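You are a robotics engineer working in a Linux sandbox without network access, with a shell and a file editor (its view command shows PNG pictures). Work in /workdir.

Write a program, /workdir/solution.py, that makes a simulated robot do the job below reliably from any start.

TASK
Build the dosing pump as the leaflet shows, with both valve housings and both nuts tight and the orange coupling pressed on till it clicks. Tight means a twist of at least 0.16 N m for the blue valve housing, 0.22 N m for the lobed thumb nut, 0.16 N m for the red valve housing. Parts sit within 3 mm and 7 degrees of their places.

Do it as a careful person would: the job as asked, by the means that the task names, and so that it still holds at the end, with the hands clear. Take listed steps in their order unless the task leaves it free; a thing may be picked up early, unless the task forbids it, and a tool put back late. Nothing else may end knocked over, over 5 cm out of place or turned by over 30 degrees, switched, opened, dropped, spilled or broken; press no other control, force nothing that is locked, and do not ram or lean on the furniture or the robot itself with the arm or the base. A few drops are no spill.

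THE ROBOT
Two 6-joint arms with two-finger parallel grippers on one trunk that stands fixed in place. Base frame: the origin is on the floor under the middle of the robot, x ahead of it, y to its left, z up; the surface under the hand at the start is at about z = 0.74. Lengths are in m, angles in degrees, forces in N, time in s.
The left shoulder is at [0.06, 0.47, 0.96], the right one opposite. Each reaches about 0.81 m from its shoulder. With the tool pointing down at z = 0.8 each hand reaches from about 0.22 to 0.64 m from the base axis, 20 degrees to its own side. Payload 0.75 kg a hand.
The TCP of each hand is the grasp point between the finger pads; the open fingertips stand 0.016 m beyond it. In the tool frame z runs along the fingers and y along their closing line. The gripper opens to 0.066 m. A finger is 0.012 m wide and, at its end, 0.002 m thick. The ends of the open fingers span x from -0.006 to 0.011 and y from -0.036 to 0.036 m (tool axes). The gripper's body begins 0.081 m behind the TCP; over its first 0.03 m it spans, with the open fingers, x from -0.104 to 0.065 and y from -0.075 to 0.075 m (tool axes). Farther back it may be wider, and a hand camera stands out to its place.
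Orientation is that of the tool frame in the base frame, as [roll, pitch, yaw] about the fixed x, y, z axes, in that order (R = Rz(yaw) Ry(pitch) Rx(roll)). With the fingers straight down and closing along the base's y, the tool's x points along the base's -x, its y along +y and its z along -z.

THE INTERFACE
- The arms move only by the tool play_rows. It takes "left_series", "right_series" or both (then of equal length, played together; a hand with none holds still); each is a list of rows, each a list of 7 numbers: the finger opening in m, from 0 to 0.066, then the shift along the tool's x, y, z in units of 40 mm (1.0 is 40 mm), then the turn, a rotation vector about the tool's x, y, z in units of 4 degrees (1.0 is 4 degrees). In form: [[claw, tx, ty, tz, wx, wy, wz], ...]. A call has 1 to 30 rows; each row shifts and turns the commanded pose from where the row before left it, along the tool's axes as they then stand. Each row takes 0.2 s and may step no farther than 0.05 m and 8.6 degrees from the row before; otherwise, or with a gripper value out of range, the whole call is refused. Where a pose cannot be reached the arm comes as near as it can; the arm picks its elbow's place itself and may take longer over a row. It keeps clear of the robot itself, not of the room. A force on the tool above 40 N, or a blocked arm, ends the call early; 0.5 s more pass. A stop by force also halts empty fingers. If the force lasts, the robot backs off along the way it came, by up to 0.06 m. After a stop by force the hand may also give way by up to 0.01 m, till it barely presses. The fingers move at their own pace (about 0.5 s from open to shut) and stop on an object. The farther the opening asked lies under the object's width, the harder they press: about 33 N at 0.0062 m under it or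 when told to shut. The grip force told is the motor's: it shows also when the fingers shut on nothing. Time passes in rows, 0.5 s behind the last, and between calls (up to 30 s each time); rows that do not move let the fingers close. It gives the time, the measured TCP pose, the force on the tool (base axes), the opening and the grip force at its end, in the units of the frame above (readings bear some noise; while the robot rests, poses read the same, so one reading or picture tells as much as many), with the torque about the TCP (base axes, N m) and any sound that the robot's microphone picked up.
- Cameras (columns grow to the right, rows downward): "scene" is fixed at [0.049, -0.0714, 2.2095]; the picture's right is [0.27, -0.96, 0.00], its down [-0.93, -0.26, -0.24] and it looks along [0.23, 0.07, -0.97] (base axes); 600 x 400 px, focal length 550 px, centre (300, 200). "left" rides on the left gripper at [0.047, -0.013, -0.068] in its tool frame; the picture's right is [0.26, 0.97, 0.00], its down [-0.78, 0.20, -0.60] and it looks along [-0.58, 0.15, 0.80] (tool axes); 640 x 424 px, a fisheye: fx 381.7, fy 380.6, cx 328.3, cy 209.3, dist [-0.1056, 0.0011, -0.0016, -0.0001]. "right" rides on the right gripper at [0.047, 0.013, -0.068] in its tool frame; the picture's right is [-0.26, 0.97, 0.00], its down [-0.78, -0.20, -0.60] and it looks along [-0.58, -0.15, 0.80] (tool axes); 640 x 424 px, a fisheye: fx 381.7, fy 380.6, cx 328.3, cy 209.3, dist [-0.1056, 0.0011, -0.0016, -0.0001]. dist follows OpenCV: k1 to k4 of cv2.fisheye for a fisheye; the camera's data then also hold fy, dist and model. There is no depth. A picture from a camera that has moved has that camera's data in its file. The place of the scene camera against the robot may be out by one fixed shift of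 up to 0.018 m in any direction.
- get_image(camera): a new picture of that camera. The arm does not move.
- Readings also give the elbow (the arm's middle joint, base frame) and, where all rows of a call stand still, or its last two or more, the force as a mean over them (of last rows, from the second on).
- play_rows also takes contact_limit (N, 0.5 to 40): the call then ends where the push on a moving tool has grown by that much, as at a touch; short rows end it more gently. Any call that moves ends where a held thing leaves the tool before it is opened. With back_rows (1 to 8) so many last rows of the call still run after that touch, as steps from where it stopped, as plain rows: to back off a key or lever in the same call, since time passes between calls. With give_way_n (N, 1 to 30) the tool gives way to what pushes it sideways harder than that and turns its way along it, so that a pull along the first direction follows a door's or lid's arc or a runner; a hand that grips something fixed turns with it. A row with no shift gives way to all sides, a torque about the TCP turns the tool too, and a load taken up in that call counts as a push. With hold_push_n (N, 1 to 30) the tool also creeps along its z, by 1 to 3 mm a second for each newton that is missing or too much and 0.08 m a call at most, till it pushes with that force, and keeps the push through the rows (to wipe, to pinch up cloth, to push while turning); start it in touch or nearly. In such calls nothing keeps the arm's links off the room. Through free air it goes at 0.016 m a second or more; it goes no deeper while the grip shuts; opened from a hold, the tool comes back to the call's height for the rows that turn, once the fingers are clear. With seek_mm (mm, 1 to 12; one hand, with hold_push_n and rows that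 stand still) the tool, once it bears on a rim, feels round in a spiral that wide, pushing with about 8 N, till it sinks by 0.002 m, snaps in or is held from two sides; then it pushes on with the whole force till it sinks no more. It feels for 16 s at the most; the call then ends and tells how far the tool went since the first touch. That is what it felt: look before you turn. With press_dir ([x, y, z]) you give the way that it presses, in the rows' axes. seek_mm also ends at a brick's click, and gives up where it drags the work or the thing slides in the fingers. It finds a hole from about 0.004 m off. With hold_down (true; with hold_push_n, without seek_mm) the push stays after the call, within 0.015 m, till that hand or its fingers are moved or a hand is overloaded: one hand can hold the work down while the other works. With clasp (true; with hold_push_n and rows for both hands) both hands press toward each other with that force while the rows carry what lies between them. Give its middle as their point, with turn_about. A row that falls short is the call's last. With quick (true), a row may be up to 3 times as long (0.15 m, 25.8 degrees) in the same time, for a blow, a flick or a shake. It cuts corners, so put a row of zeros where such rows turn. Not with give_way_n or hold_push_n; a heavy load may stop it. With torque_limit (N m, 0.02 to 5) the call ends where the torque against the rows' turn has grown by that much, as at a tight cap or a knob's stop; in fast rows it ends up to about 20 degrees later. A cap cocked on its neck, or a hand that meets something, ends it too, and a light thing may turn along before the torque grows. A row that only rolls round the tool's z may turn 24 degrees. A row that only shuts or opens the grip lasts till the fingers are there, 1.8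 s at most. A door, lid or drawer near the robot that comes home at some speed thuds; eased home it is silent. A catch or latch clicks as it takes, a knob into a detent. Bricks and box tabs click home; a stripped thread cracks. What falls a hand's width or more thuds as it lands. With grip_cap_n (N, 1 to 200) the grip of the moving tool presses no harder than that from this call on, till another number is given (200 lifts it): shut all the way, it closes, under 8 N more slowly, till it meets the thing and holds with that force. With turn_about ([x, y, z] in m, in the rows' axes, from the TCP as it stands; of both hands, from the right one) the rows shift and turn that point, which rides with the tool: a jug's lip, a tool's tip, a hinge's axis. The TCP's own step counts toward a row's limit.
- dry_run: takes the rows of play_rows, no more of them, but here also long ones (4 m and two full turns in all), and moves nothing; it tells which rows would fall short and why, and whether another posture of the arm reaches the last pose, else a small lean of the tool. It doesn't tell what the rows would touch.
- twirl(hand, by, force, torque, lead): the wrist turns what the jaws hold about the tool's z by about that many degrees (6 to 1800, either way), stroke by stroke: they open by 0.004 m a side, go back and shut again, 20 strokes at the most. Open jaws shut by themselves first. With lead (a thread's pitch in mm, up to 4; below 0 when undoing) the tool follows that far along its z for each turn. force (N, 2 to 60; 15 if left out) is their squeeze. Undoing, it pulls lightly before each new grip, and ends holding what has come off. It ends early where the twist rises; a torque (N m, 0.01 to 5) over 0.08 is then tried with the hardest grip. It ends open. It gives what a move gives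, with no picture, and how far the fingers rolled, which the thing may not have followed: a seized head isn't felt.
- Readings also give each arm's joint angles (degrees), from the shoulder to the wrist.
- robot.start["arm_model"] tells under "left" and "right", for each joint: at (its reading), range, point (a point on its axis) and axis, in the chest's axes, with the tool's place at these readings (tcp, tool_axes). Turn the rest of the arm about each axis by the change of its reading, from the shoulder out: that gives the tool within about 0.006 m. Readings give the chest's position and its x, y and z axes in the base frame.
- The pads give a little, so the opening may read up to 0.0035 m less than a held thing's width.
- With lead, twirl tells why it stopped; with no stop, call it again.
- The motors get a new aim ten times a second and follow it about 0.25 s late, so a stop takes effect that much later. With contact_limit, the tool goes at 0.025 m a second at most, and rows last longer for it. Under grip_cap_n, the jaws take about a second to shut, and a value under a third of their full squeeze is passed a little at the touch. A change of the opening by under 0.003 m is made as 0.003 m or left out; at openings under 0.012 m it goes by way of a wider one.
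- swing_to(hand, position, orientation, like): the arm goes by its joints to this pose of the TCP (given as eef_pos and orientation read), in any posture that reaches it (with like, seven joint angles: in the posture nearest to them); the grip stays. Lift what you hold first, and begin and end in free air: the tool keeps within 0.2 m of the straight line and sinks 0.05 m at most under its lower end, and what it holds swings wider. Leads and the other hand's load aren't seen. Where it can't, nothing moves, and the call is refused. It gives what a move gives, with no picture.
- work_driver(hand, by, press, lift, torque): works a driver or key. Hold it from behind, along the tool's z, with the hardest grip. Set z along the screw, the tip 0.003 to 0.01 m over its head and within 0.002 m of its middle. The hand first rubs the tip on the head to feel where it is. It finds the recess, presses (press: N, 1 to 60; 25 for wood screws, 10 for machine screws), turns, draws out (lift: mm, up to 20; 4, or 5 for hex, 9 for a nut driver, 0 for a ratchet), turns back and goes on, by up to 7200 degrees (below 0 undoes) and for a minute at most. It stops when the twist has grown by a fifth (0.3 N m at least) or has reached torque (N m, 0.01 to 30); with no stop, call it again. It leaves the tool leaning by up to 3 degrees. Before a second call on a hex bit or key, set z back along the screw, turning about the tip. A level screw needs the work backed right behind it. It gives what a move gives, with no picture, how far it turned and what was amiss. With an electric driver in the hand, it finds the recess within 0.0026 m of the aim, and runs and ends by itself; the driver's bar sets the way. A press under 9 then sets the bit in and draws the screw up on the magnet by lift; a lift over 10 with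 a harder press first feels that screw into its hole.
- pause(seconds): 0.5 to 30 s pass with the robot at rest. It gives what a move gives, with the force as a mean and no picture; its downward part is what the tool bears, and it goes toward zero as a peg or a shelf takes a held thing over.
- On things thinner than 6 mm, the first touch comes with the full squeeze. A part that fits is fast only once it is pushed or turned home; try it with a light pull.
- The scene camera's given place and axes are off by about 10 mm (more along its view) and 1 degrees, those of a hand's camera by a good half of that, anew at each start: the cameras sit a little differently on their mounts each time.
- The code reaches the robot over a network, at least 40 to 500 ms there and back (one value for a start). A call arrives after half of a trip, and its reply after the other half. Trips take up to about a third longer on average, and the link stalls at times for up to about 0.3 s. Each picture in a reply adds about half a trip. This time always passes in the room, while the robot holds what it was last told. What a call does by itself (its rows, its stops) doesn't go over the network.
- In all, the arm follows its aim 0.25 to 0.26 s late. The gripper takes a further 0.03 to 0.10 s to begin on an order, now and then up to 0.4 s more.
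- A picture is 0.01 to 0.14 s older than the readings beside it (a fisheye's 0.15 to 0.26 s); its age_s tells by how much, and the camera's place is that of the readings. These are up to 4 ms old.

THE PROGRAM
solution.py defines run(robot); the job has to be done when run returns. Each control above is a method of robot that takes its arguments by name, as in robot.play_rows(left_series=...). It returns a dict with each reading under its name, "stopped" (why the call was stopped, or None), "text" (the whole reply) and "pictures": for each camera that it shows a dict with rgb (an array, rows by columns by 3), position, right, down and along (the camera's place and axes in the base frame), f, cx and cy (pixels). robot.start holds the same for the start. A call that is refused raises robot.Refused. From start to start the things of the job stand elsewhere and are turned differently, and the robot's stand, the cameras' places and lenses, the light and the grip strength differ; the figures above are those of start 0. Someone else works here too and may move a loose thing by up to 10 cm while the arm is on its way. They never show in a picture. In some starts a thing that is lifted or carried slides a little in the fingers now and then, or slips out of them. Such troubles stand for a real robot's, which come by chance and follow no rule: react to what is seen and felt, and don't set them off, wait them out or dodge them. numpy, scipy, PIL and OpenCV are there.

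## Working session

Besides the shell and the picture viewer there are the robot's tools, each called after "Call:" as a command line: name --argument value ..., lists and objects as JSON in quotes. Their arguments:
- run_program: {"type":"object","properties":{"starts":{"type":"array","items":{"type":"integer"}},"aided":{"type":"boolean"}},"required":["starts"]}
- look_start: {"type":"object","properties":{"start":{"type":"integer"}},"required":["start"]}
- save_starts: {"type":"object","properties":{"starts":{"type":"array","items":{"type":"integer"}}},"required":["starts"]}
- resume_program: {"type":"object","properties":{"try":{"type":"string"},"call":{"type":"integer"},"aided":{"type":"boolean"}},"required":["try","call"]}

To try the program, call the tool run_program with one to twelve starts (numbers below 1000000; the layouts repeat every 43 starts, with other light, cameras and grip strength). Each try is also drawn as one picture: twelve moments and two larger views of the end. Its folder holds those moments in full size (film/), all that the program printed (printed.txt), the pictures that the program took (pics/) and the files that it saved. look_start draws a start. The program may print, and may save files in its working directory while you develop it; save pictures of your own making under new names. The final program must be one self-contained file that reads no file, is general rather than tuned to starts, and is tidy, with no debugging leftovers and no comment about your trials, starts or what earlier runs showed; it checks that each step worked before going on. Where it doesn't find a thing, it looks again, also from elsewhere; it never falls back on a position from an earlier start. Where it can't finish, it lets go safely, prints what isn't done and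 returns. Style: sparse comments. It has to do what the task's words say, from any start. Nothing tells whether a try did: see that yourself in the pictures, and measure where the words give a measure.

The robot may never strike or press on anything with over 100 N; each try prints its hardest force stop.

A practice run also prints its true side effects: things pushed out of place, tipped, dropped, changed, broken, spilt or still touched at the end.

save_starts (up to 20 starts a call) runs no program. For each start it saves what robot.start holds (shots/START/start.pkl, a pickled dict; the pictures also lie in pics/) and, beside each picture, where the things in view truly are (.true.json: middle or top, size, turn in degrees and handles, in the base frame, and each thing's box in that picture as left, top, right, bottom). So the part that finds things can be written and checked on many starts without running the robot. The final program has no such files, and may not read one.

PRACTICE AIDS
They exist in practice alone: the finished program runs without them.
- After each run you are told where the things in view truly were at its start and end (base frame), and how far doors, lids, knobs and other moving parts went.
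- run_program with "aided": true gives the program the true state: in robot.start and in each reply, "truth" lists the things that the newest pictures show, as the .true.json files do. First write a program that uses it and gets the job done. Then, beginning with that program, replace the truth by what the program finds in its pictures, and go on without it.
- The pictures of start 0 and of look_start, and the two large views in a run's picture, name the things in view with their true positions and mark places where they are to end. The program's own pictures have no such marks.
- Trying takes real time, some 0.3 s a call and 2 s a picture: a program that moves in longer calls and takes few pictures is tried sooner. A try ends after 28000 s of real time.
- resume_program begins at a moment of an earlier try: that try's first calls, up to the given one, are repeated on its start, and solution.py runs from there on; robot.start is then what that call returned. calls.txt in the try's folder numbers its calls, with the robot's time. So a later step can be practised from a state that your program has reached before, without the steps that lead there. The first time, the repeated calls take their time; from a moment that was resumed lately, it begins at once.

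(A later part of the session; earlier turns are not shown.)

```bash
cd /workdir; cat src/e_find.py src/f_room.py
```

```text
# ---------------------------------------------------------------- finding things

# kind: how many there are, their colour
STOCK = {'cage': (2, 'teal'), 'coupling': (1, 'orange'), 'sleeve': (1, 'yellow'), 'spacer': (2, 'yellow'),
         'nut': (2, 'dark'), 'seal': (1, 'blue'), 'blue': (1, 'blue'), 'red': (1, 'red'), 'base': (1, 'pale'),
         'yoke': (1, 'pale'), 'gland': (1, 'pale'), 'piston': (1, 'pale'), 'barrel': (1, 'pale'),
         'seat': (2, 'pale'), 'ball': (2, 'pale')}
NAMES = {kind: kind + ' housing' * (kind in ('blue', 'red')) for kind in STOCK}
LANDMARKS = ('cage', 'coupling', 'sleeve', 'spacer', 'nut', 'seal', 'gland', 'seat')
# The leans at which a thing that has fallen can come to rest, besides upright.
LEANS = {'seat': (90, 180), 'cage': (90, 180), 'blue': (90, 180), 'red': (90, 180), 'coupling': (90, 180),
         'barrel': (90,), 'spacer': (90,), 'sleeve': (90,), 'piston': (96.4,), 'gland': (90, 118.4, 180), 'nut': (64, 90, 180)}
FLAT = np.array([15, 15, 0.01, 1e-4, 1e-4, 0.3])


def standing(p, yaw=0.0):
    return frame((p[0], p[1], TABLE), rot_z(yaw))


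def lying(kind, p, yaw, lean=90 * DEG):
    shape, axes = SHAPES[kind], rot_z(yaw) @ rot_y(lean)
    heart = axes[:, 2] * min(shape.height / 2, 25)
    return frame((p[0] - heart[0], p[1] - heart[1], TABLE - (shape.corners @ axes[2]).min()), axes)


def fallen(kind, p):
    """The poses other than upright in which a thing can rest at p."""
    return [lying(kind, p, yaw * DEG, lean * DEG) for lean in LEANS.get(kind, ())
            for yaw in range(0, 360 if lean < 180 else 1, 10 if kind == 'piston' else 20)]


class Patch:
    """How well a thing's silhouette agrees with the colours of one picture."""

    def __init__(self, view, body):
        self.share = self.score = self.weight = self.clear = self.own = 0.0
        self.gone = False
        uv = view.project(apply(body.pose, body.shape.corners))
        if not view.within(view.project(body.middle), -30):
            return
        band = int(np.clip(4 / view.scale(body.middle), 3, 12))
        origin = np.int32(uv.min(0)) - band - 2
        size = np.int32(uv.max(0)) + band + 3 - origin
        shape = np.zeros(size[::-1], np.uint8)
        prisms = body.shape.prisms[:1] if body.kind in ('red', 'base') else body.shape.prisms
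        for prism in prisms:
            view.paint(shape, apply(body.pose, prism.corners), origin, bent=len(prism.poly) == 4)
        if body.kind == 'seal':
            holes = [np.zeros_like(shape) for _ in range(2)]
            for hole, z in zip(holes, (1, body.shape.height - 1)):
                view.paint(hole, apply(body.pose, body.shape.marks[0] * [1, 1, 0] + z * UP), origin)
            shape &= 1 - (holes[0] & holes[1])
        around = cv2.dilate(shape, cv2.getStructuringElement(cv2.MORPH_ELLIPSE, (2 * band + 1,) * 2)) > shape
        open_, own, mat = (crop(m, origin, size) for m in
                           (~view.hidden, view.colour[STOCK[body.kind][1]], view.colour['mat']))
        inside, around = (shape > 0) & open_, around & open_
        if inside.sum() < 15 or around.sum() < 15:
            return
        self.share, self.clear, self.own = inside.sum() / shape.sum(), mat[around].mean(), own[inside].mean()
        self.score = (self.own + 1 - mat[inside].mean()) / 2 - own[around].mean() - 0.3 * (1 - self.clear)
        self.gone = min(self.share, self.clear, mat[inside].mean()) > 0.93 and view.scale(body.middle) < 0.9
        self.weight = self.share ** 2 / view.scale(body.middle) if self.share > 0.4 else 0.0


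def crop(mask, origin, size):
    out = np.zeros(size[::-1], bool)
    low, high = np.maximum(origin, 0), np.minimum(origin + size, mask.shape[::-1])
    if (high > low).all():
        out[low[1] - origin[1]:high[1] - origin[1], low[0] - origin[0]:high[0] - origin[0]] = \
            mask[low[1]:high[1], low[0]:high[0]]
    return out


def best_views(views, body, count):
    return sorted(views, key=lambda view: -Patch(view, body).weight)[:count]


def agreement(views, body):
    """The silhouette's score over the pictures, minding most those in which nothing is in the way."""
    patches = [Patch(view, body) for view in views]
    weight = np.array([p.weight * (0.15 + p.clear) for p in patches])
    return weight @ [p.score for p in patches] / (weight.sum() + 0.05)


def climb(views, body, steps):
    """Slides and turns the thing on the bench to where its silhouette agrees best."""
    views = best_views(views, body, 5)
    moves = [np.eye(6)[0], np.eye(6)[1]]
    if body.kind in ('base', 'yoke') or is_lying(body.pose):
        moves.append(np.eye(6)[5] / max(body.shape.radius, body.shape.height / 3))
    best = agreement(views, body)
    for step in steps:
        for _ in range(8):
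            before = best
            for move in moves:
                for sign in (1, -1):
                    middle = frame(body.middle)
                    trial = Body(body.kind, nudged(middle, sign * step * move) @ inv(middle) @ body.pose)
                    score = agreement(views, trial)
                    if score > best:
                        best, body.pose = score, trial.pose
                        break
            if best == before:
                break
    return best


def mat_at_barb(views, body, pose):
    """How much of the mat shows where the red housing's barb would be."""
    barb, views = apply(pose, np.linspace(54, 66, 7)[:, None] * UP), best_views(views, body, 4)
    return np.mean([view.pick(view.colour['mat'], view.project(barb)) for view in views])


def refine(views, body, others):
    """Fits a thing on the bench to its edges; tells how well they agree."""
    def support(pose):
        return np.mean([Sight.of(view, Body(body.kind, pose), 2.5, others).support(pose) for view in views])

    views = best_views(views, body, 4)
    doubt = FLAT * [0.4, 0.4, 1, 1, 1, 1 if body.kind in ('nut', 'yoke') or is_lying(body.pose) else 1e-3]
    spins = np.arange(0, 72, 12) * DEG if body.kind == 'nut' else [0]
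    probes = [Body(body.kind, body.pose @ frame(R=rot_z(spin))) for spin in spins]
    for probe in probes:
        fit(views, probe, doubt, others, (8, 4, 2.5))
    body.pose = max((probe.pose for probe in probes), key=support)
    return support(body.pose)


def way_up(views, body, others):
    """Finds in which way a thing that may have fallen has come to rest; tells how well its edges agree."""
    probes = [Body(body.kind, pose) for pose in [body.pose, standing(body.middle)] + fallen(body.kind, body.middle)]
    distinct, ranked = [], []
    for probe in sorted(probes, key=lambda probe: -climb(views, probe, (4, 1.5))):
        if len(distinct) < 8 and all(length(probe.pose[:3, 2] - axis) > 0.35 for axis in distinct):
            distinct.append(probe.pose[:3, 2])
            refine(views, probe, others)
            alone = [Body(body.kind, probe.pose) for _ in views]
            support = np.mean([fit([view], b, spread(0.7, 0.3), others, (4, 2.5))[0].support(b.pose) for view, b in zip(views, alone)])
            ranked.append((support + agreement(views, probe), support, probe.pose))
    note('  ways', *['%.0f/%.0f %.2f %.2f;' % (lean(T) / DEG, heading(T[:, 2]) / DEG, s, t - s) for t, s, T in sorted(ranked, key=front, reverse=True)[:5]])
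    _, support, body.pose = max(ranked, key=front)
    return support


def guesses(view, kind, anyhow=False):
    """Places where a patch of the picture might be a thing of this kind, with their scores."""
    shape = SHAPES[kind]
    mask = cv2.morphologyEx(np.uint8(view.colour[STOCK[kind][1]] & ~view.hidden), cv2.MORPH_CLOSE, np.ones((3, 3)))
    out = []
    for contour in cv2.findContours(mask, cv2.RETR_LIST, cv2.CHAIN_APPROX_NONE)[0]:
        moments = cv2.moments(contour)
        if moments['m00'] < 25 or cv2.contourArea(contour, True) > 0:
            continue
        z = TABLE + {'base': 20, 'red': 21, 'piston': 40}.get(kind, shape.height / 2)
        p = view.ground(np.array([moments['m10'], moments['m01']]) / moments['m00'], z)
        area = moments['m00'] * view.scale(p) ** 2 / shape.area
        if not (185 < p[0] < 850 and abs(p[1]) < 750 and 0.25 < area < 3):
            continue
        rim = view.ground(contour[:, 0], z)[:, :2]
        if kind in ('base', 'yoke'):
            centre, sides, angle = cv2.minAreaRect(np.float32(rim))
            yaw = wrap(2 * (angle * DEG + (sides[0] > sides[1]) * np.pi / 2)) / 2
            poses = [standing(centre, yaw)] + [standing(p, yaw * DEG) for yaw in range(-75, 91, 15)]
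        elif kind == 'red':
            poses = [standing(p)] + [lying(kind, p, yaw * DEG) for yaw in range(0, 180, 15)]
        elif kind == 'piston':
            foot = view.ground(contour[:, 0], TABLE)
            near = foot[length(foot - view.eye).argmin()]
            poses = [standing(near + shape.radius * unit((near - view.eye) * [1, 1, 0]))]
        else:
            poses = [standing(p)]
        poses += fallen(kind, p) if anyhow else []
        body = max((Body(kind, pose) for pose in poses), key=lambda b: Patch(view, b).score)
        patch = Patch(view, body)
        if patch.score > 0.15 and patch.clear > 0.3:
            out.append((patch, body))
    return out


def apart(a, b):
    """Whether two things on the bench leave each other room."""
    for one, other in ((a, b), (b, a)):
        prism = one.shape.prisms[0]
        p = apply(inv(one.pose), other.middle)
        if lean(one.pose) < 0.5 and (prism.normal @ p[:2] - prism.offset).max() < 8:
            return False
    return length((a.middle - b.middle)[:2]) > 20


def search(views, kinds, known=()):
    """The things of these kinds that the pictures show, best first."""
    found = []
    for kind in kinds:
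        tried = []
        for patch, body in sorted((g for view in views for g in guesses(view, kind, bool(known))), key=lambda g: -g[0].score):
            if len(tried) > 12 or any(length(body.middle - p) < 6 for p in tried):
                continue
            tried.append(body.middle)
            if all(apart(body, other) for other in known) and agreement(views, body) > 0.1:
                climb(views, body, (8, 3, 1) if kind in ('base', 'yoke', 'piston') else (2, 1))
                tried.append(body.middle)
                found.append((agreement(views, body), body))
    chosen = []
    for score, body in sorted(found, key=lambda f: -f[0]):
        body.score = score
        others = list(known) + chosen
        if (score > 0.3 and body.middle[0] > 185 and sum(b.kind == body.kind for b in others) < STOCK[body.kind][0]
                and all(apart(body, other) for other in others)):
            chosen.append(body)
    return chosen


# ---------------------------------------------------------------- calibration

def landmarks(views):
    """Things seen in several pictures, each with its edges there; needs no calibration."""
    groups = []
    seen = [(patch.score, view, body) for view in views for kind in LANDMARKS for patch, body in guesses(view, kind)
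            if patch.score > 0.55 and patch.share > 0.9]
    taken = []
    for _, view, body in sorted(seen, key=lambda s: -s[0]):
        if any(view is v and not apart(body, b) for v, b in taken):
            continue
        taken.append((view, body))
        sight = fit([view], body, FLAT)[0]
        for first, sights in groups:
            if first.kind == body.kind and length(first.middle - body.middle) < 35:
                sights.append(sight)
                break
        else:
            groups.append((body, [sight]))
    return [group for group in groups if len(group[1]) > 1]


def adjust(arms, groups, widths):
    """Finds the arms' errors and the things' places that agree best with the edges seen."""
    views = list({id(s.view): s.view for _, sights in groups for s in sights}.values())
    for width in widths:
        size = 18 * len(arms) + 6 * len(groups) + 6 * len(views)
        prior = np.r_[np.tile(ARM_DOUBT, len(arms)), np.tile(FLAT * [9, 9, 1, 1, 1, 1], len(groups)),
                      np.tile(spread(0.25, 0.06), len(views))] ** -2
        H, b = np.diag(prior), np.zeros(size)
        b[:18 * len(arms)] = -np.concatenate([arm.error for arm in arms]) * prior[:18 * len(arms)]
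        slopes = [view.arm.camera_slopes(view) for view in views]
        for k, (body, sights) in enumerate(groups):
            for sight in sights:
                sight.reweigh(body.pose, width)
                dH, db = sight.equations(body.pose)
                v, a = views.index(sight.view), arms.index(sight.view.arm)
                lever = -np.eye(6)
                lever[:3, 3:] = cross(np.eye(3), sight.view.eye - body.pose[:3, 3]).T
                J = np.hstack([lever @ slopes[v], np.eye(6), lever])
                at = np.r_[18 * a + np.arange(18), 18 * len(arms) + 6 * k + np.arange(6),
                           size - 6 * len(views) + 6 * v + np.arange(6)]
                trust = 2 / np.sqrt(len(sight.P) / 8 + 1)
                H[np.ix_(at, at)] += trust * J.T @ dH @ J
                b[at] += trust * J.T @ db
        x = np.linalg.solve(H, b)
        for a, arm in enumerate(arms):
            arm.error = arm.error + x[18 * a:18 * a + 18]
        for k, (body, _) in enumerate(groups):
            body.pose = nudged(body.pose, x[18 * len(arms) + 6 * k:][:6])
        for view in views:
            view.locate()


def calibrate(arms, views):
    """Works out the arms' errors from the pictures; tells the things that they show."""
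    if not arms[0].calibrated:
        adjust(arms, landmarks(views), (40, 20, 10, 6, 4, 2, 1.5))
    for arm in arms:
        arm.calibrated = True
    for reaches in ((6, 4), (3, 2)):
        for view in views:
            view.settle()
        found = search(views, list(STOCK))
        for reach in reaches:
            groups = [(b, [Sight.of(v, b, reach, found) for v in views if v.within(v.project(b.middle), -60)])
                      for b in found if b.kind not in ('red', 'ball', 'nut')]
            adjust(arms, [(b, [s for s in sights if len(s.P) > 8]) for b, sights in groups], (reach, reach / 2))
    return found


# ---------------------------------------------------------------- room for the hand

CELL, CORNER, CELLS = 2.0, np.array([60.0, -780.0]), (430, 780)
PLATFORM = np.array([176.0, 0, 832.0])
MARGINS = (1, 3, 5, 8, 12, 18)


def block(xs, ys, zs, step=6.0):
    grid = np.meshgrid(*[np.linspace(a, b, int((b - a) / step) + 2) for a, b in (xs, ys, zs)])
    P = np.stack(grid, -1).reshape(-1, 3)
    return P[((P == P.min(0)) | (P == P.max(0))).any(1)]


PAD_CORNERS = np.array([[-6, 0, 16], [11, 0, 16]])
HAND_POINTS = np.vstack([block((-37, 30), (-75, 75), (-111, -81)), block((-104, -37), (-20, 20), (-111, -86)),
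                         block((30, 65), (-25, 25), (-105, -70)), block((-42, 42), (-45, 45), (-220, -111), 9)])
FINGER_POINTS = np.vstack([(piece[:4] + (piece[4:8] - piece[:4]) * t).T @ [(1 - a) * (1 - b), (1 - a) * b, a * (1 - b), a * b]
                           for piece in (FINGER[0], FINGER[1][[0, 1, 2, 3, 8, 9, 10, 11]], FINGER[1][8:])
                           for t in np.linspace(0, 1, 13)
                           for a in np.linspace(0, 1, 7) for b in np.linspace(0, 1, 3)] + [PAD_CORNERS])


def hand_points(opening):
    return np.vstack([HAND_POINTS, on_finger(FINGER_POINTS, 1, opening), on_finger(FINGER_POINTS, -1, opening)])


def cell(P):
    i = ((P[..., :2] - CORNER) / CELL + 0.5).astype(int)
    return np.clip(i[..., 0], 0, CELLS[0] - 1), np.clip(i[..., 1], 0, CELLS[1] - 1)


def disc(radius):
    return cv2.getStructuringElement(cv2.MORPH_ELLIPSE, (2 * int(round(radius / CELL)) + 1,) * 2)


def stamp(heights, body):
    for prism in body.shape.prisms:
        P = apply(body.pose, prism.corners)
        mask = np.zeros(CELLS, np.uint8)
        cv2.fillConvexPoly(mask, cv2.convexHull(np.int32((P[:, :2] - CORNER)[:, ::-1] / CELL * 8)), 1, shift=3)
        heights[mask > 0] = np.maximum(heights[mask > 0], P[:, 2].max())


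def bare_mat(views):
    P = np.dstack([*(np.mgrid[:CELLS[0], :CELLS[1]] * CELL + CORNER[:, None, None]), np.full(CELLS, TABLE)])
    seen, bare = np.zeros(CELLS), np.zeros(CELLS)
    for view in views:
        uv = view.project(P)
        clear = view.within(uv) & ~view.pick(view.hidden, uv)
        seen += clear
        bare += clear & view.pick(view.colour['mat'], uv)
    return (bare > 0) & (bare >= 0.2 * seen)


def clutter(mat, bodies):
    """Heights for what covers the mat besides the parts: low for small things, a steep wall for large ones."""
    parts = np.zeros(CELLS, np.float32)
    for body in bodies:
        stamp(parts, body)
    on_bench = np.maximum.accumulate(cv2.morphologyEx(np.uint8(mat), cv2.MORPH_OPEN, disc(8)), 0) > 0
    covered = np.uint8(on_bench & ~mat & (cv2.dilate(parts, disc(8)) == 0))
    wall = cv2.distanceTransform(cv2.morphologyEx(covered, cv2.MORPH_OPEN, disc(30)), cv2.DIST_L2, 5) * CELL
    ground = np.float32(TABLE + np.minimum(4 * wall, 260) + 6 * cv2.morphologyEx(covered, cv2.MORPH_OPEN, disc(4)))
    ground[~on_bench] = TABLE - 1
    ground[:cell(PLATFORM)[0]] = PLATFORM[2]
    return ground


class Room:
    """A height map of all that stands on the bench, widened by each of the margins."""

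    def __init__(self, ground, bodies):
        heights = ground.copy()
        for body in bodies:
            stamp(heights, body)
        self.maps = [cv2.dilate(heights, disc(margin)) for margin in MARGINS]

    def clearance(self, T, points):
        """The widest margin that the hand keeps; close to the fingertips less is asked for underneath."""
        P = apply(T, points)
        at, leeway = cell(P), 0.25 * (16 - points[:, 2])
        kept = 0
        for margin, heights in zip(MARGINS, self.maps):
            if (P[:, 2] - heights[at] < np.minimum(margin, leeway)).any():
                break
            kept = margin
        return kept

    def meets(self, bodies):
        """Whether any of these things would stand on, or close by, something in the room."""
        heights = np.zeros(CELLS, np.float32)
        for body in bodies:
            stamp(heights, body)
        return (self.maps[2][heights > 0] > TABLE).any()

    def passable(self, arm, path, points):
        for a, b in zip(path, path[1:]):
            for q in np.linspace(a, b, int(abs(b - a).max() / (1.5 * DEG)) + 2):
                P = apply(arm.true_at(q), points)
                if (P[:, 2] < self.maps[-2][cell(P)] + 14).any():
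                    return False
        return True

    def rising(self, arm, T, points):
        """Joint readings above T, step by step; at the end of its reach the hand leans as it rises."""
        out, axis = [], rot_z(heading(T[:3, 3] - arm.shoulder))[:, 1]
        for _ in range(12):
            for angle in (0, -4, 4, -8, 8, -12):
                above = frame(T[:3, 3] + 20 * UP, rot(angle * DEG * axis) @ T[:3, :3])
                q = arm.solve(above)
                if q is not None and (angle == 0 or self.clearance(above, points) > 3):
                    break
            else:
                break
            T = above
            out.append(q)
        return out

    def route(self, arm, goal, points):
        """Joint readings that lead up, across and down onto the goal."""
        end = arm.solve(goal)
        if end is None:
            raise Trouble('a place is out of reach')
        up, down = ([q] + self.rising(arm, T, points) for q, T in ((arm.joints, arm.pose), (end, goal)))
        home, choices = arm.home(), []
        for i in range(len(up)):
            for j in range(len(down)):
                if self.passable(arm, [up[i]] * 2, points) and self.passable(arm, [down[j]] * 2, points):
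                    choices.append((i, j))
        for pull in (0, 0.25, 0.5, 1):
            for i, j in sorted(choices, key=lambda c: sum(c) + 0.1 * abs(c[0] - c[1]))[::2]:
                drawn = [q + pull * (home - q) * [0, 1, 1, 0, 0, 0] for q in (up[i], down[j])] if pull else []
                path = up[1:i + 1][::-2][::-1] + drawn + down[j:0:-2] + [end]
                if self.passable(arm, [up[i], *drawn, down[j]], points):
                    if arm.allows(path):
                        return path
                    break
        raise Trouble('no free way for the hand')
```

```bash
cd /workdir; cat src/g_plan.py; sed -n 1,260p src/h_job.py
```

```text
# ---------------------------------------------------------------- planning

SCREWED = ('blue', 'red', 'nut')
TILTS = np.arange(7) * 7.2 * DEG
AZIMUTHS = np.arange(-180, 180, 12) * DEG
SEAL_WALL, TIP = 19.9, np.array([4.5, 0, 16])
# kind: width where it is gripped, height of the pads above its foot, squeeze in N
GRIPS = {'seat': (24.4, 13.5, 25), 'ball': (16, 9, 12), 'cage': (24.2, 15, 16), 'blue': (41.5, 33, 25),
         'red': (41.5, 33, 25), 'seal': (5.3, 4, 15), 'barrel': (43, 58, 18), 'piston': (11.7, 102, 30),
         'gland': (23.6, 25, 25), 'yoke': (42.4, 5, 30), 'spacer': (20.2, 5.5, 22), 'nut': (33.6, 18, 40),
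         'sleeve': (22, 12, 20), 'coupling': (22, 11, 33), 'boss': (33.4, 8.5, 33)}


def plain(body):
    """The thing's pose, less the turn of a nut's lobes."""
    return frame(body.pose[:3, 3]) if body.kind == 'nut' and lean(body.pose) < 0.5 else body.pose


def pad(kind, pitch=0.0):
    """The middle of the grip in the tool's axes; for what is screwed it lies on the wrist's axis."""
    if kind == 'seal':
        return np.array([7.0 * (pitch >= 0), 0, 14])
    if abs(pitch) > 45 * DEG and kind in SCREWED:
        return np.array([4.0, 0, 10])
    return np.array([0.5 if kind in SCREWED else 4.0 if pitch >= 0 else 1.5, 0, 12])


def gripping(kind, pitch, aside=0.0):
    """The tool's pose in a thing's own axes, with the fingers pitched against its axis."""
    axes, middle = pointing(np.pi / 2 * (kind == 'yoke'), pitch), pad(kind, pitch)
    below, height = (middle - PAD_CORNERS) @ axes[2], GRIPS[kind][1]
    if kind == 'piston' and abs(pitch) > 55 * DEG:
        height = 65
    elif abs(pitch) > 90 * DEG:
        height = min(height, SHAPES[kind].height - 2 + below.min())
    height = max(height, (9.5 if kind == 'seat' else 2) + below.max())
    return frame(np.array([0, aside, height]) - axes @ middle, axes)


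def grasp_pose(body, azimuth, tilt):
    return frame(body.pose[:3, 3], rot_z(azimuth)) @ gripping(body.kind, tilt)


def grips_of(kind):
    """The pitches and offsets with which a thing may be gripped."""
    pitches = np.r_[np.arange(-25, 25) * 7.2, 46.8, 54] * DEG
    return list(product(pitches, (SEAL_WALL, -SEAL_WALL) if kind == 'seal' else (0,)))


def hover(kind, pose):
    """How far above the grasp the fingertips are well clear of the thing."""
    shape, height = SHAPES[kind], max(GRIPS[kind][1], 6)
    return 26 + (shape.radius if is_lying(pose) else shape.height - height if pose[2, 2] > 0 else height)


def pose_cost(arm, T, room, points, rise):
    """How awkward it is to come down onto T from so far above."""
    if T[2, 2] > -0.35 or abs(T[2, 1]) > 0.45:
        return np.inf
    low = arm.solve(T)
    high = None if low is None else arm.solve(shifted(T, rise * UP))
    if high is None or apply(T, points)[:, 2].min() < TABLE + 1.5:
        return np.inf
    kept = room.clearance(T, points)
    if kept < 3:
        return np.inf
    both = np.array([low, high]) / DEG
    tight = (np.maximum(45 - both[:, 2].min(), 0) / 12) ** 2 + (np.maximum(28 - both[:, 4].min(), 0) / 9) ** 2
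    tight += (np.maximum(both[:, 4].max() - 108, 0) / 9) ** 2 + (np.maximum(abs(both[0, 5]) - 130, 0) / 25) ** 2
    return 22 / kept + tight + (abs(both[:, 3]).max() / 55) ** 2 + abs(both[0, 5]) / 250


class Site:
    """A pose in which a thing is taken or set down; lift is how far above it the way is clear of all."""

    def __init__(self, kind, pose, room, lift=None, shunned=()):
        self.kind, self.pose, self.room, self.shunned, self.on_base = kind, pose, room, shunned, lift is not None
        self.rise = lift + 22 if self.on_base else hover(kind, pose)
        self.points = hand_points(min(GRIPS[kind][0] + (8 if self.on_base else 20), OPEN))
        self.tables = {}

    def among(self, room):
        site = copy(self)
        site.room, site.tables = room, {}
        return site

    def best(self, arm, grip):
        """The cost and the best way round, for a tool that lies at grip in the thing's axes."""
        spins = (0, np.pi) if self.kind == 'yoke' else AZIMUTHS
        tools = [self.pose @ frame(R=rot_z(spin)) @ grip for spin in spins]
        costs = np.array([pose_cost(arm, T, self.room, self.points, self.rise) for T in tools])
        for other, axes in self.shunned:
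            costs += [3 * (other is arm and length(rotvec(T[:3, :3] @ axes.T)) < 0.6) for T in tools]
        if self.on_base and self.kind in SCREWED:
            ahead = np.array([np.roll(costs, k) for k in range(12)])
            costs = ahead[:5].max(0) + 0.25 * (np.maximum.accumulate(ahead) > 12).sum(0)
        T = tools[costs.argmin()]
        slant = ((np.pi - lean(T)) / (40 * DEG)) ** 2 + (T[2, 1] / 0.3) ** 2 + (max(T[2, 0], 0) / 0.4) ** 2
        return costs.min() + slant, spins[costs.argmin()]

    def table(self, arm):
        """The cost and the best way round for each grip."""
        if arm not in self.tables:
            self.tables[arm] = np.array([self.best(arm, gripping(self.kind, *grip)) for grip in grips_of(self.kind)])
        return self.tables[arm]

    def ease(self, arms):
        """The cost of the best grip, or of the first that is good enough."""
        least = np.inf
        for grip, arm in product(sorted(grips_of(self.kind), key=lambda grip: abs(grip[0] - 0.2)), arms):
            least = min(least, self.best(arm, gripping(self.kind, *grip))[0])
            if least < 9:
                break
        return least


class Move:
    """The best arm and grip to bring a thing from one site to another."""

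    def __init__(self, arms, start, site):
        costs = np.array([start.table(arm)[:, 0] + (1.5 if site.on_base else 1) * site.table(arm)[:, 0] for arm in arms])
        a, k = np.unravel_index(costs.argmin(), costs.shape)
        self.cost, self.arm, self.site = costs[a, k], arms[a], site
        pitch, aside = grips_of(site.kind)[k]
        self.grip = frame(R=rot_z(start.table(self.arm)[k, 1])) @ gripping(site.kind, pitch, aside)
        self.pad = pad(site.kind, pitch)


def free_spots(room, body, toward, sides):
    """Open places on the bench that suit the arms on these sides and the way on toward a point."""
    space = cv2.distanceTransform(np.uint8(room.maps[0] == TABLE), cv2.DIST_L2, 5) * CELL - body.shape.radius
    P = np.mgrid[230:640:8, -420:421:8].reshape(2, -1).T.astype(float)
    P = P[space[cell(P)] > 16]
    cost = 60 / np.minimum(space[cell(P)], 60) + length(P - toward[:2]) / 400
    for side in sides:
        cost += (np.maximum(length(P - [60, np.copysign(470, side)]) - 470, 0) / 70) ** 2
    spots = []
    for p in P[np.argsort(cost)]:
        if all(length(p - other) > 60 for other in spots):
            spots.append(p)
            yield p


def open_sites(room, body, toward, sides):
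    """Sites on the bench at which the thing could stand, and those at which it could lie."""
    spots = list(islice(free_spots(room, body, toward, sides), 5))
    yaws = np.arange(0, 180, 45 if body.kind == 'yoke' else 180) * DEG
    return ([Site(body.kind, standing(p, yaw), room) for p in spots for yaw in yaws],
            [Site(body.kind, lying(body.kind, p, yaw * DEG), room) for p in spots[:3] for yaw in range(0, 360, 45)])


def first_move(arms, body, start, goal, room, direct=True):
    """The first of the moves that bring a thing to the goal, by way of open places in the room if need be."""
    best = Move(arms, start, goal)
    if direct and best.cost < 14:
        return best
    options, onward = [best] * direct, {goal: 0}
    for sites in open_sites(room, body, goal.pose[:3, 3], (body.middle[1], goal.pose[1, 3])):
        for site in sites + sites:
            onward[site] = min(Move(arms, site, to).cost * (1 if to is goal else 0.5) + cost + 5
                               for to, cost in onward.items() if to is not site)
        for site in sites:
            options.append(Move(arms, start, site))
            options[-1].cost = options[-1].cost / 2 + min(onward[site], np.inf if direct else 60)
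        if min((move.cost for move in options), default=np.inf) < 27 or lean(body.pose) < 0.5:
            break
    return min((move for move in options if move.cost < np.inf), key=lambda move: move.cost, default=None)


def turnable(arm, body, tilt, room, azimuths):
    """The elbow's bend at each azimuth of the hand on a thing, or 0 where the hand cannot work."""
    points, bends = hand_points(GRIPS[body.kind][0] + 9), []
    for T in (grasp_pose(body, azimuth, tilt) for azimuth in azimuths):
        q = arm.solve(T)
        bends.append(q[2] if pose_cost(arm, T, room, points, 20) < 12 and q[1] < 63 * DEG and q[2] > 32 * DEG else 0)
    return np.array(bends)


def first_stroke(arm, body, room):
    """How far the hand can turn the thing on from the grip it has."""
    free = turnable(arm, body, arm.tilt, room, arm.azimuth - np.arange(5, 200, 5) * DEG) > 0
    return max(np.cumprod(free).sum(), 8) * 5 * DEG


def strokes(arms, body, room):
    """The arms, tilts, first azimuths and angles with which the thing can be turned in one grip, best first."""
    found = []
    for arm in arms:
        around = heading(body.middle - arm.shoulder) + np.arange(120, -121, -5) * DEG
        for tilt in TILTS:
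            bends = turnable(arm, body, tilt, room, around)
            runs, count = ndimage.label(bends)
            for run in (np.flatnonzero(runs == k + 1) for k in range(count)):
                steps, stretched = run[-1] + 1 - run, np.maximum(50 * DEG - bends[run], 0)
                worth = np.minimum(steps, 30 + steps / 4) / (1 + (tilt / (22 * DEG)) ** 2) / (1 + (stretched / (8 * DEG)) ** 2)
                first = around[run[worth.argmax()]]
                found.append((worth.max(), arm, tilt, first, first - around[run[-1]]))
    return [f[1:] for f in sorted(found, key=front, reverse=True) if f[4] > 15 * DEG]


def press_pose(body, azimuth, tilt):
    """The shut fingertips on the thing's top."""
    axes = pointing(azimuth, tilt)
    return frame(apply(body.pose, body.shape.height * UP) - axes @ TIP, axes)


def best_press(arms, body, room):
    points = hand_points(0)
    cost, arm, way = min(((pose_cost(arm, press_pose(body, *way), room, points, 20) + (way[1] / (8 * DEG)) ** 2, arm, way)
                          for arm in arms for way in product(AZIMUTHS, TILTS[:5])), key=lambda c: c[0])
    if cost == np.inf:
        raise Trouble(f'no way to press on the {NAMES[body.kind]}')
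    return arm, way


# ---------------------------------------------------------------- the job

def note(*a):
    pass


def snap(*a):
    pass


# In the leaflet's order. kind: its places along the base, and the height of its foot where it is let go,
# where the close fit begins, and where it clears all that is below.
PORTS, RODS = (PORT_Y, -PORT_Y), (ROD_Y, -ROD_Y)
STEPS = {'seat': (PORTS, 33, PORT_TOP, PORT_TOP), 'ball': (PORTS, 51, 49.5, 54), 'cage': (PORTS, 49.3, 53.5, 65),
         'blue': ((PORT_Y,), 35, PORT_TOP, 73), 'red': ((-PORT_Y,), 35, PORT_TOP, 73),
         'seal': ((0,), 41.5, 37.5, BOSS_TOP), 'barrel': ((0,), 36, BOSS_TOP, BOSS_TOP),
         'piston': ((0,), BOSS_TOP, 110, 110), 'gland': ((0,), 102.5, 173, 173), 'yoke': ((0,), 118, ROD_TOP, 173),
         'spacer': (RODS, 128, ROD_TOP, ROD_TOP), 'nut': (RODS, 146.3, ROD_TOP, ROD_TOP),
         'sleeve': ((0,), 136.5, 173, 173), 'coupling': ((0,), 166, 173, 173)}
# Where the things end that fall, are screwed or are pressed into place from there.
RESTS = {'ball': 47.5, 'seal': 28, 'blue': 29, 'red': 29, 'nut': 139.3, 'coupling': 161}
# How far above its place a thing may be let go, where that is more than the errors of measuring.
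SLACK = {'piston': 10, 'yoke': 6, 'spacer': 6, 'sleeve': 6, 'nut': 2.4}
KINDS, FASTENED = list(STEPS), SCREWED + ('coupling',)
PITCH = {'blue': 2.0, 'red': 2.0, 'nut': 1.25}
# Twists as the motors read them, with room for their friction.
NEAR_TIGHT, TIGHT = 0.22, {'blue': 0.44, 'red': 0.44, 'nut': 0.5}
# The first nut stops this short of its spacer, or it would tip the yoke.
FIRST_NUT = 1750 * DEG


def grips(arm, body):
    width = GRIPS[body.kind][0]
    return arm.opening > max(width - 8, 0.4 * width)


def laden(arm, opening):
    """Points on the hand and on what it holds."""
    return np.vstack([hand_points(opening)] + ([apply(arm.grasp, arm.held.shape.corners)] if arm.held else []))


def turn_since(arm, azimuth):
    return (azimuth - arm.azimuth + 0.5) % (2 * np.pi) - 0.5


class Bench:
    """What stands where, and the looking that keeps this up to date."""

    def __init__(self, robot):
        self.arms = [Arm(robot, name) for name in ('left', 'right')]
        self.loose, self.fitted, self.base = [], [], None
        self.ground = np.full(CELLS, TABLE, np.float32)
        self.origin, self.missed, self.strays, self.taken = None, [], [], []

    @property
    def bodies(self):
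        return self.loose + self.fitted + [self.base] * (self.base is not None)

    def around(self, *without):
        return [b for b in self.bodies if b not in without]

    def room(self, *without):
        return Room(self.ground, self.around(*without))

    def spot(self, y, z):
        return self.base.pose @ frame((0, y, z))

    def look(self, arm):
        """A picture; things whose places show bare in it are noted as strays."""
        view = arm.look()
        for body in self.loose:
            if body is not arm.held and body not in self.strays and Patch(view, body).gone:
                note('  STRAY', body.kind, body.middle.round()); snap('stray', view, self.bodies)
                self.strays.append(body)
        return view

    def go(self, arm, T, opening=0):
        """Travels to the tool pose T through free air, with the other arm out of the way, and opens the fingers there."""
        for other in self.arms:
            if other is not arm and abs(other.joints - other.home()).max() > 5 * DEG:
                self.travel(other, other.true_at(other.home()))
        arm.asked = min(arm.asked, opening or OPEN)
        self.travel(arm, T)
        if opening > arm.asked:
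            arm.grip(opening)

    def travel(self, arm, T):
        path = self.room(arm.held).route(arm, T, laden(arm, arm.opening))
        if not arm.drive([q - 0.3 * DEG * SHOULDER for q in path], rest=1):
            raise Trouble('the arm was stopped on its way')

    def survey(self):
        """Calibrates both arms and finds the parts, looking again from elsewhere while some are missing."""
        views = []
        for arm in self.arms:
            arm.drive([arm.home()])
        for variant in range(3):
            for arm in self.arms:
                for T in arm.survey_poses(variant):
                    arm.drive([arm.solve(T)], rest=3)
                    views.append(arm.look())
                arm.drive([arm.home()])
            found = calibrate(self.arms, views)
            note('survey', len(found), [(b.kind, round(b.score, 2)) for b in found if b.score < 0.5])
            if len(found) == sum(count for count, _ in STOCK.values()):
                break
        self.ground = clutter(bare_mat(views), found)
        self.loose = [b for b in found if b.kind != 'base']
        self.base = next((b for b in found if b.kind == 'base'), None)
        if self.base is None:
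            raise Trouble('the base is not to be seen')
        self.origin = self.base.pose
        for body in self.loose:
            if is_lying(body.pose):
                ways = body.pose, lying(body.kind, apply(body.pose, 25 * UP), heading(-body.pose[:, 2]))
                body.pose = min(ways, key=lambda pose: mat_at_barb(views, body, pose))
            refine(views, body, self.around(body))

    def confirm(self, view, body, span):
        """Fits a thing on the bench to one close picture; tells how well they agree."""
        turns = {'nut': np.arange(-36, 36, 9), 'yoke': np.arange(-6, 7, 2)}.get(body.kind, [0])
        turns = np.arange(-12, 13, 4) if is_lying(body.pose) else np.array(turns)
        doubt = np.array([4, 4, 1.5, 1e-4, 1e-4, 0.2 if len(turns) > 1 else 1e-4])
        support, _, pose = match(view, body, self.bodies, doubt, span, turns * DEG)
        # The steeper the view, the more the bench's height says about the distance.
        ray = unit(body.middle - view.eye)
        body.pose = shifted(pose, ray * ray[2] * (body.pose[2, 3] - pose[2, 3]) / (ray[2] ** 2 + 0.25))
        return support

    def lose(self, body):
        self.missed.append(body)
        self.loose = [b for b in self.loose if b is not body]
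        self.strays += [body] * (body not in self.strays)

    def lookouts(self, near):
        """Arms and poses to search from: first about a point, then all over the bench."""
        arms = sorted(self.arms, key=lambda arm: length(near - arm.shoulder))
        for turn in (0, 60, -60):
            for arm, tilt in product(arms, (0, 15, 30)):
                axes = pointing(heading(near - arm.shoulder) + turn * DEG, tilt * DEG)
                T = frame(np.r_[near[:2], 955] + (70 + 3 * tilt) * unit(axes[:, 0] * [1, 1, 0]), axes)
                if arm.solve(T) is not None:
                    yield arm, T
                    break
        for variant, arm in product(range(2), arms):
            for T in arm.survey_poses(variant):
                yield arm, T

    def close_views(self, body, known):
        """Up to three pictures of a thing on the bench from close by."""
        room, points, options = self.room(), hand_points(OPEN), []
        height = TABLE + max(body.shape.height, 2 * body.shape.radius) + 45 - body.middle[2]
        for arm, azimuth, tilt in product(self.arms, AZIMUTHS, TILTS):
            axes = pointing(azimuth, tilt)
            T = frame(body.middle - axes[:, 2] * height / np.cos(tilt), axes)
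            options.append((pose_cost(arm, T, room, points, 20) + (tilt / (25 * DEG)) ** 2, arm, T))
        for cost, arm, T in sorted(options, key=front)[:5]:
            if cost < np.inf and not any(arm.held for arm in self.arms):
                with suppress(Trouble):
                    self.go(arm, T, OPEN)
                    views = list(self.glances(arm, arm.look(), body, known))
                    for view in views:
                        view.cover([b for b in known if length(b.middle - view.eye) < length(body.middle - view.eye)])
                    self.last_views = views
                    return views

    def look_for(self, kind, near, known):
        """Searches for a thing that is not where it was thought to be."""
        views = []
        for arm, T in self.lookouts(near):
            try:
                self.go(arm, T, 0 if arm.held else OPEN)
            except Trouble:
                continue
            views.append(arm.look())
            views[-1].cover(known)
            snap('for', views[-1], known)
            for body in search(views, [kind], known):
                fooled = sum(b.kind == kind and not apart(b, body) for b in self.missed) > 1
                note('  found', kind, len(views), body.middle.round(), 'score %.2f' % body.score, fooled)
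                if not fooled and (len(views) > 1 or body.score > 0.6):
                    refine(views, body, known)
                    if kind not in LEANS or way_up(self.close_views(body, known) or views, body, known) > 0.3:
                        return body
                    self.missed += [body, body]
        raise Trouble(f'no {NAMES[kind]} is to be seen')

    def move_base(self, pose):
        for body in self.fitted:
            body.pose = pose @ inv(self.base.pose) @ body.pose
        self.base.pose = pose

    def pump(self):
        """The base and the parts that stand firmly on it as one thing, and all the other things."""
        firm = [b for b in self.fitted if b.kind not in ('ball', 'seal', 'nut', 'coupling')]
        level = standing(self.base.pose[:3, 3], heading(self.base.pose[:, 0]))
        return Body('base', level, joined(self.base, firm)), self.around(self.base, *firm)

    def locate(self, view):
        """Follows the base, which may slide; tells by how many edge points it shows, or 0 if that is in doubt."""
        support, count, pose = match(view, *self.pump(), np.array([3, 3, 0.8, 0.002, 0.002, 0.02]), 11, np.arange(-3, 4) * 1.3 * DEG)
        note('  base support %.2f n %d' % (support, count), gap(self.base.pose, pose)[:3].round(1), 'z %.1f yaw %.1f' % (pose[2, 3] - TABLE, heading(pose[:, 0]) / DEG))
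        if support < 0.42 + 12 / (count + 1):
            return 0
        self.move_base(pose)
        return count

    def glances(self, arm, view, body, others):
        """This picture, then two from poses near by at which the most of the thing should show."""
        yield view
        opening, options, used = 0 if arm.held else OPEN, [], [view.tool]
        room, points = self.room(arm.held), laden(arm, opening or arm.opening)
        P = apply(body.pose, body.shape.outline(apply(inv(body.pose), view.eye), 3)[0])
        for x, y, z, turn in product((-45, 0, 45), (-90, -45, 0, 45, 90), (15, 60), (-30, 0, 30)):
            T = shifted(swung(view.tool, view.tool[:3, 3], turn * DEG), rot_z(arm.azimuth) @ [x, y, z])
            if arm.solve(T) is not None and room.clearance(T, points) >= 12:
                screens = [Body(b.kind, T @ arm.grasp) if b is arm.held else b for b in others]
                options.append((view.moved(T).shows(P, screens).sum() / (150 + length(np.array([x, y, z, turn]))), T))
        for _, T in sorted(options, key=front, reverse=True)[:20]:
            if len(used) < 3 and all(length(gap(T, other)[:3]) > 40 for other in used):
                with suppress(Trouble):
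                    self.go(arm, T, opening)
                    used.append(T)
                    yield self.look(arm)

    def find_base(self, arm, view):
        """Makes sure of the base, from aside where it is hidden; tells whether this view was enough."""
        counts = []
        for seen in self.glances(arm, view, *self.pump()):
            counts.append(self.locate(seen))
            snap('base', seen, self.bodies)
            if counts[-1] > 110:
                break
        if not any(counts):
            self.strays.append(self.base)
            raise Trouble('the base is not where it was')
        return len(counts) == 1

    def find_strays(self):
        self.taken, self.strays = [], [b for b in self.strays if b not in self.fitted]
        self.loose = [b for b in self.loose if b not in self.strays]
        while self.strays:
            stray = self.strays.pop()
            if stray is self.base:
                pose = self.look_for('base', stray.middle, self.loose).pose
                self.origin = pose @ frame(R=rot_z(np.pi * (pose[:2, 0] @ stray.pose[:2, 0] < 0)))
                self.move_base(self.origin)
            else:
                with suppress(Trouble):
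                    self.loose.append(self.look_for(stray.kind, stray.middle, self.bodies))

    def gauge(self, view, body):
        """How far above its place a fitted thing shows, and how well its edges agree there."""
        if body.kind == 'ball':
            probes = Body('ball', body.pose), Body('bore', body.pose)
            ball, bore = (fit([view], b, spread(0.5, 0.05), (), (4, 2.5))[0].support(b.pose) for b in probes)
            note('  gauge ball %.2f bore %.2f' % (ball, bore))
            return 0, ball * (bore < min(0.76, ball + 0.22))
        found = []
        for rise in (0, 2, -2, 4, 6, 8, 11, 14, 17, 20):
```

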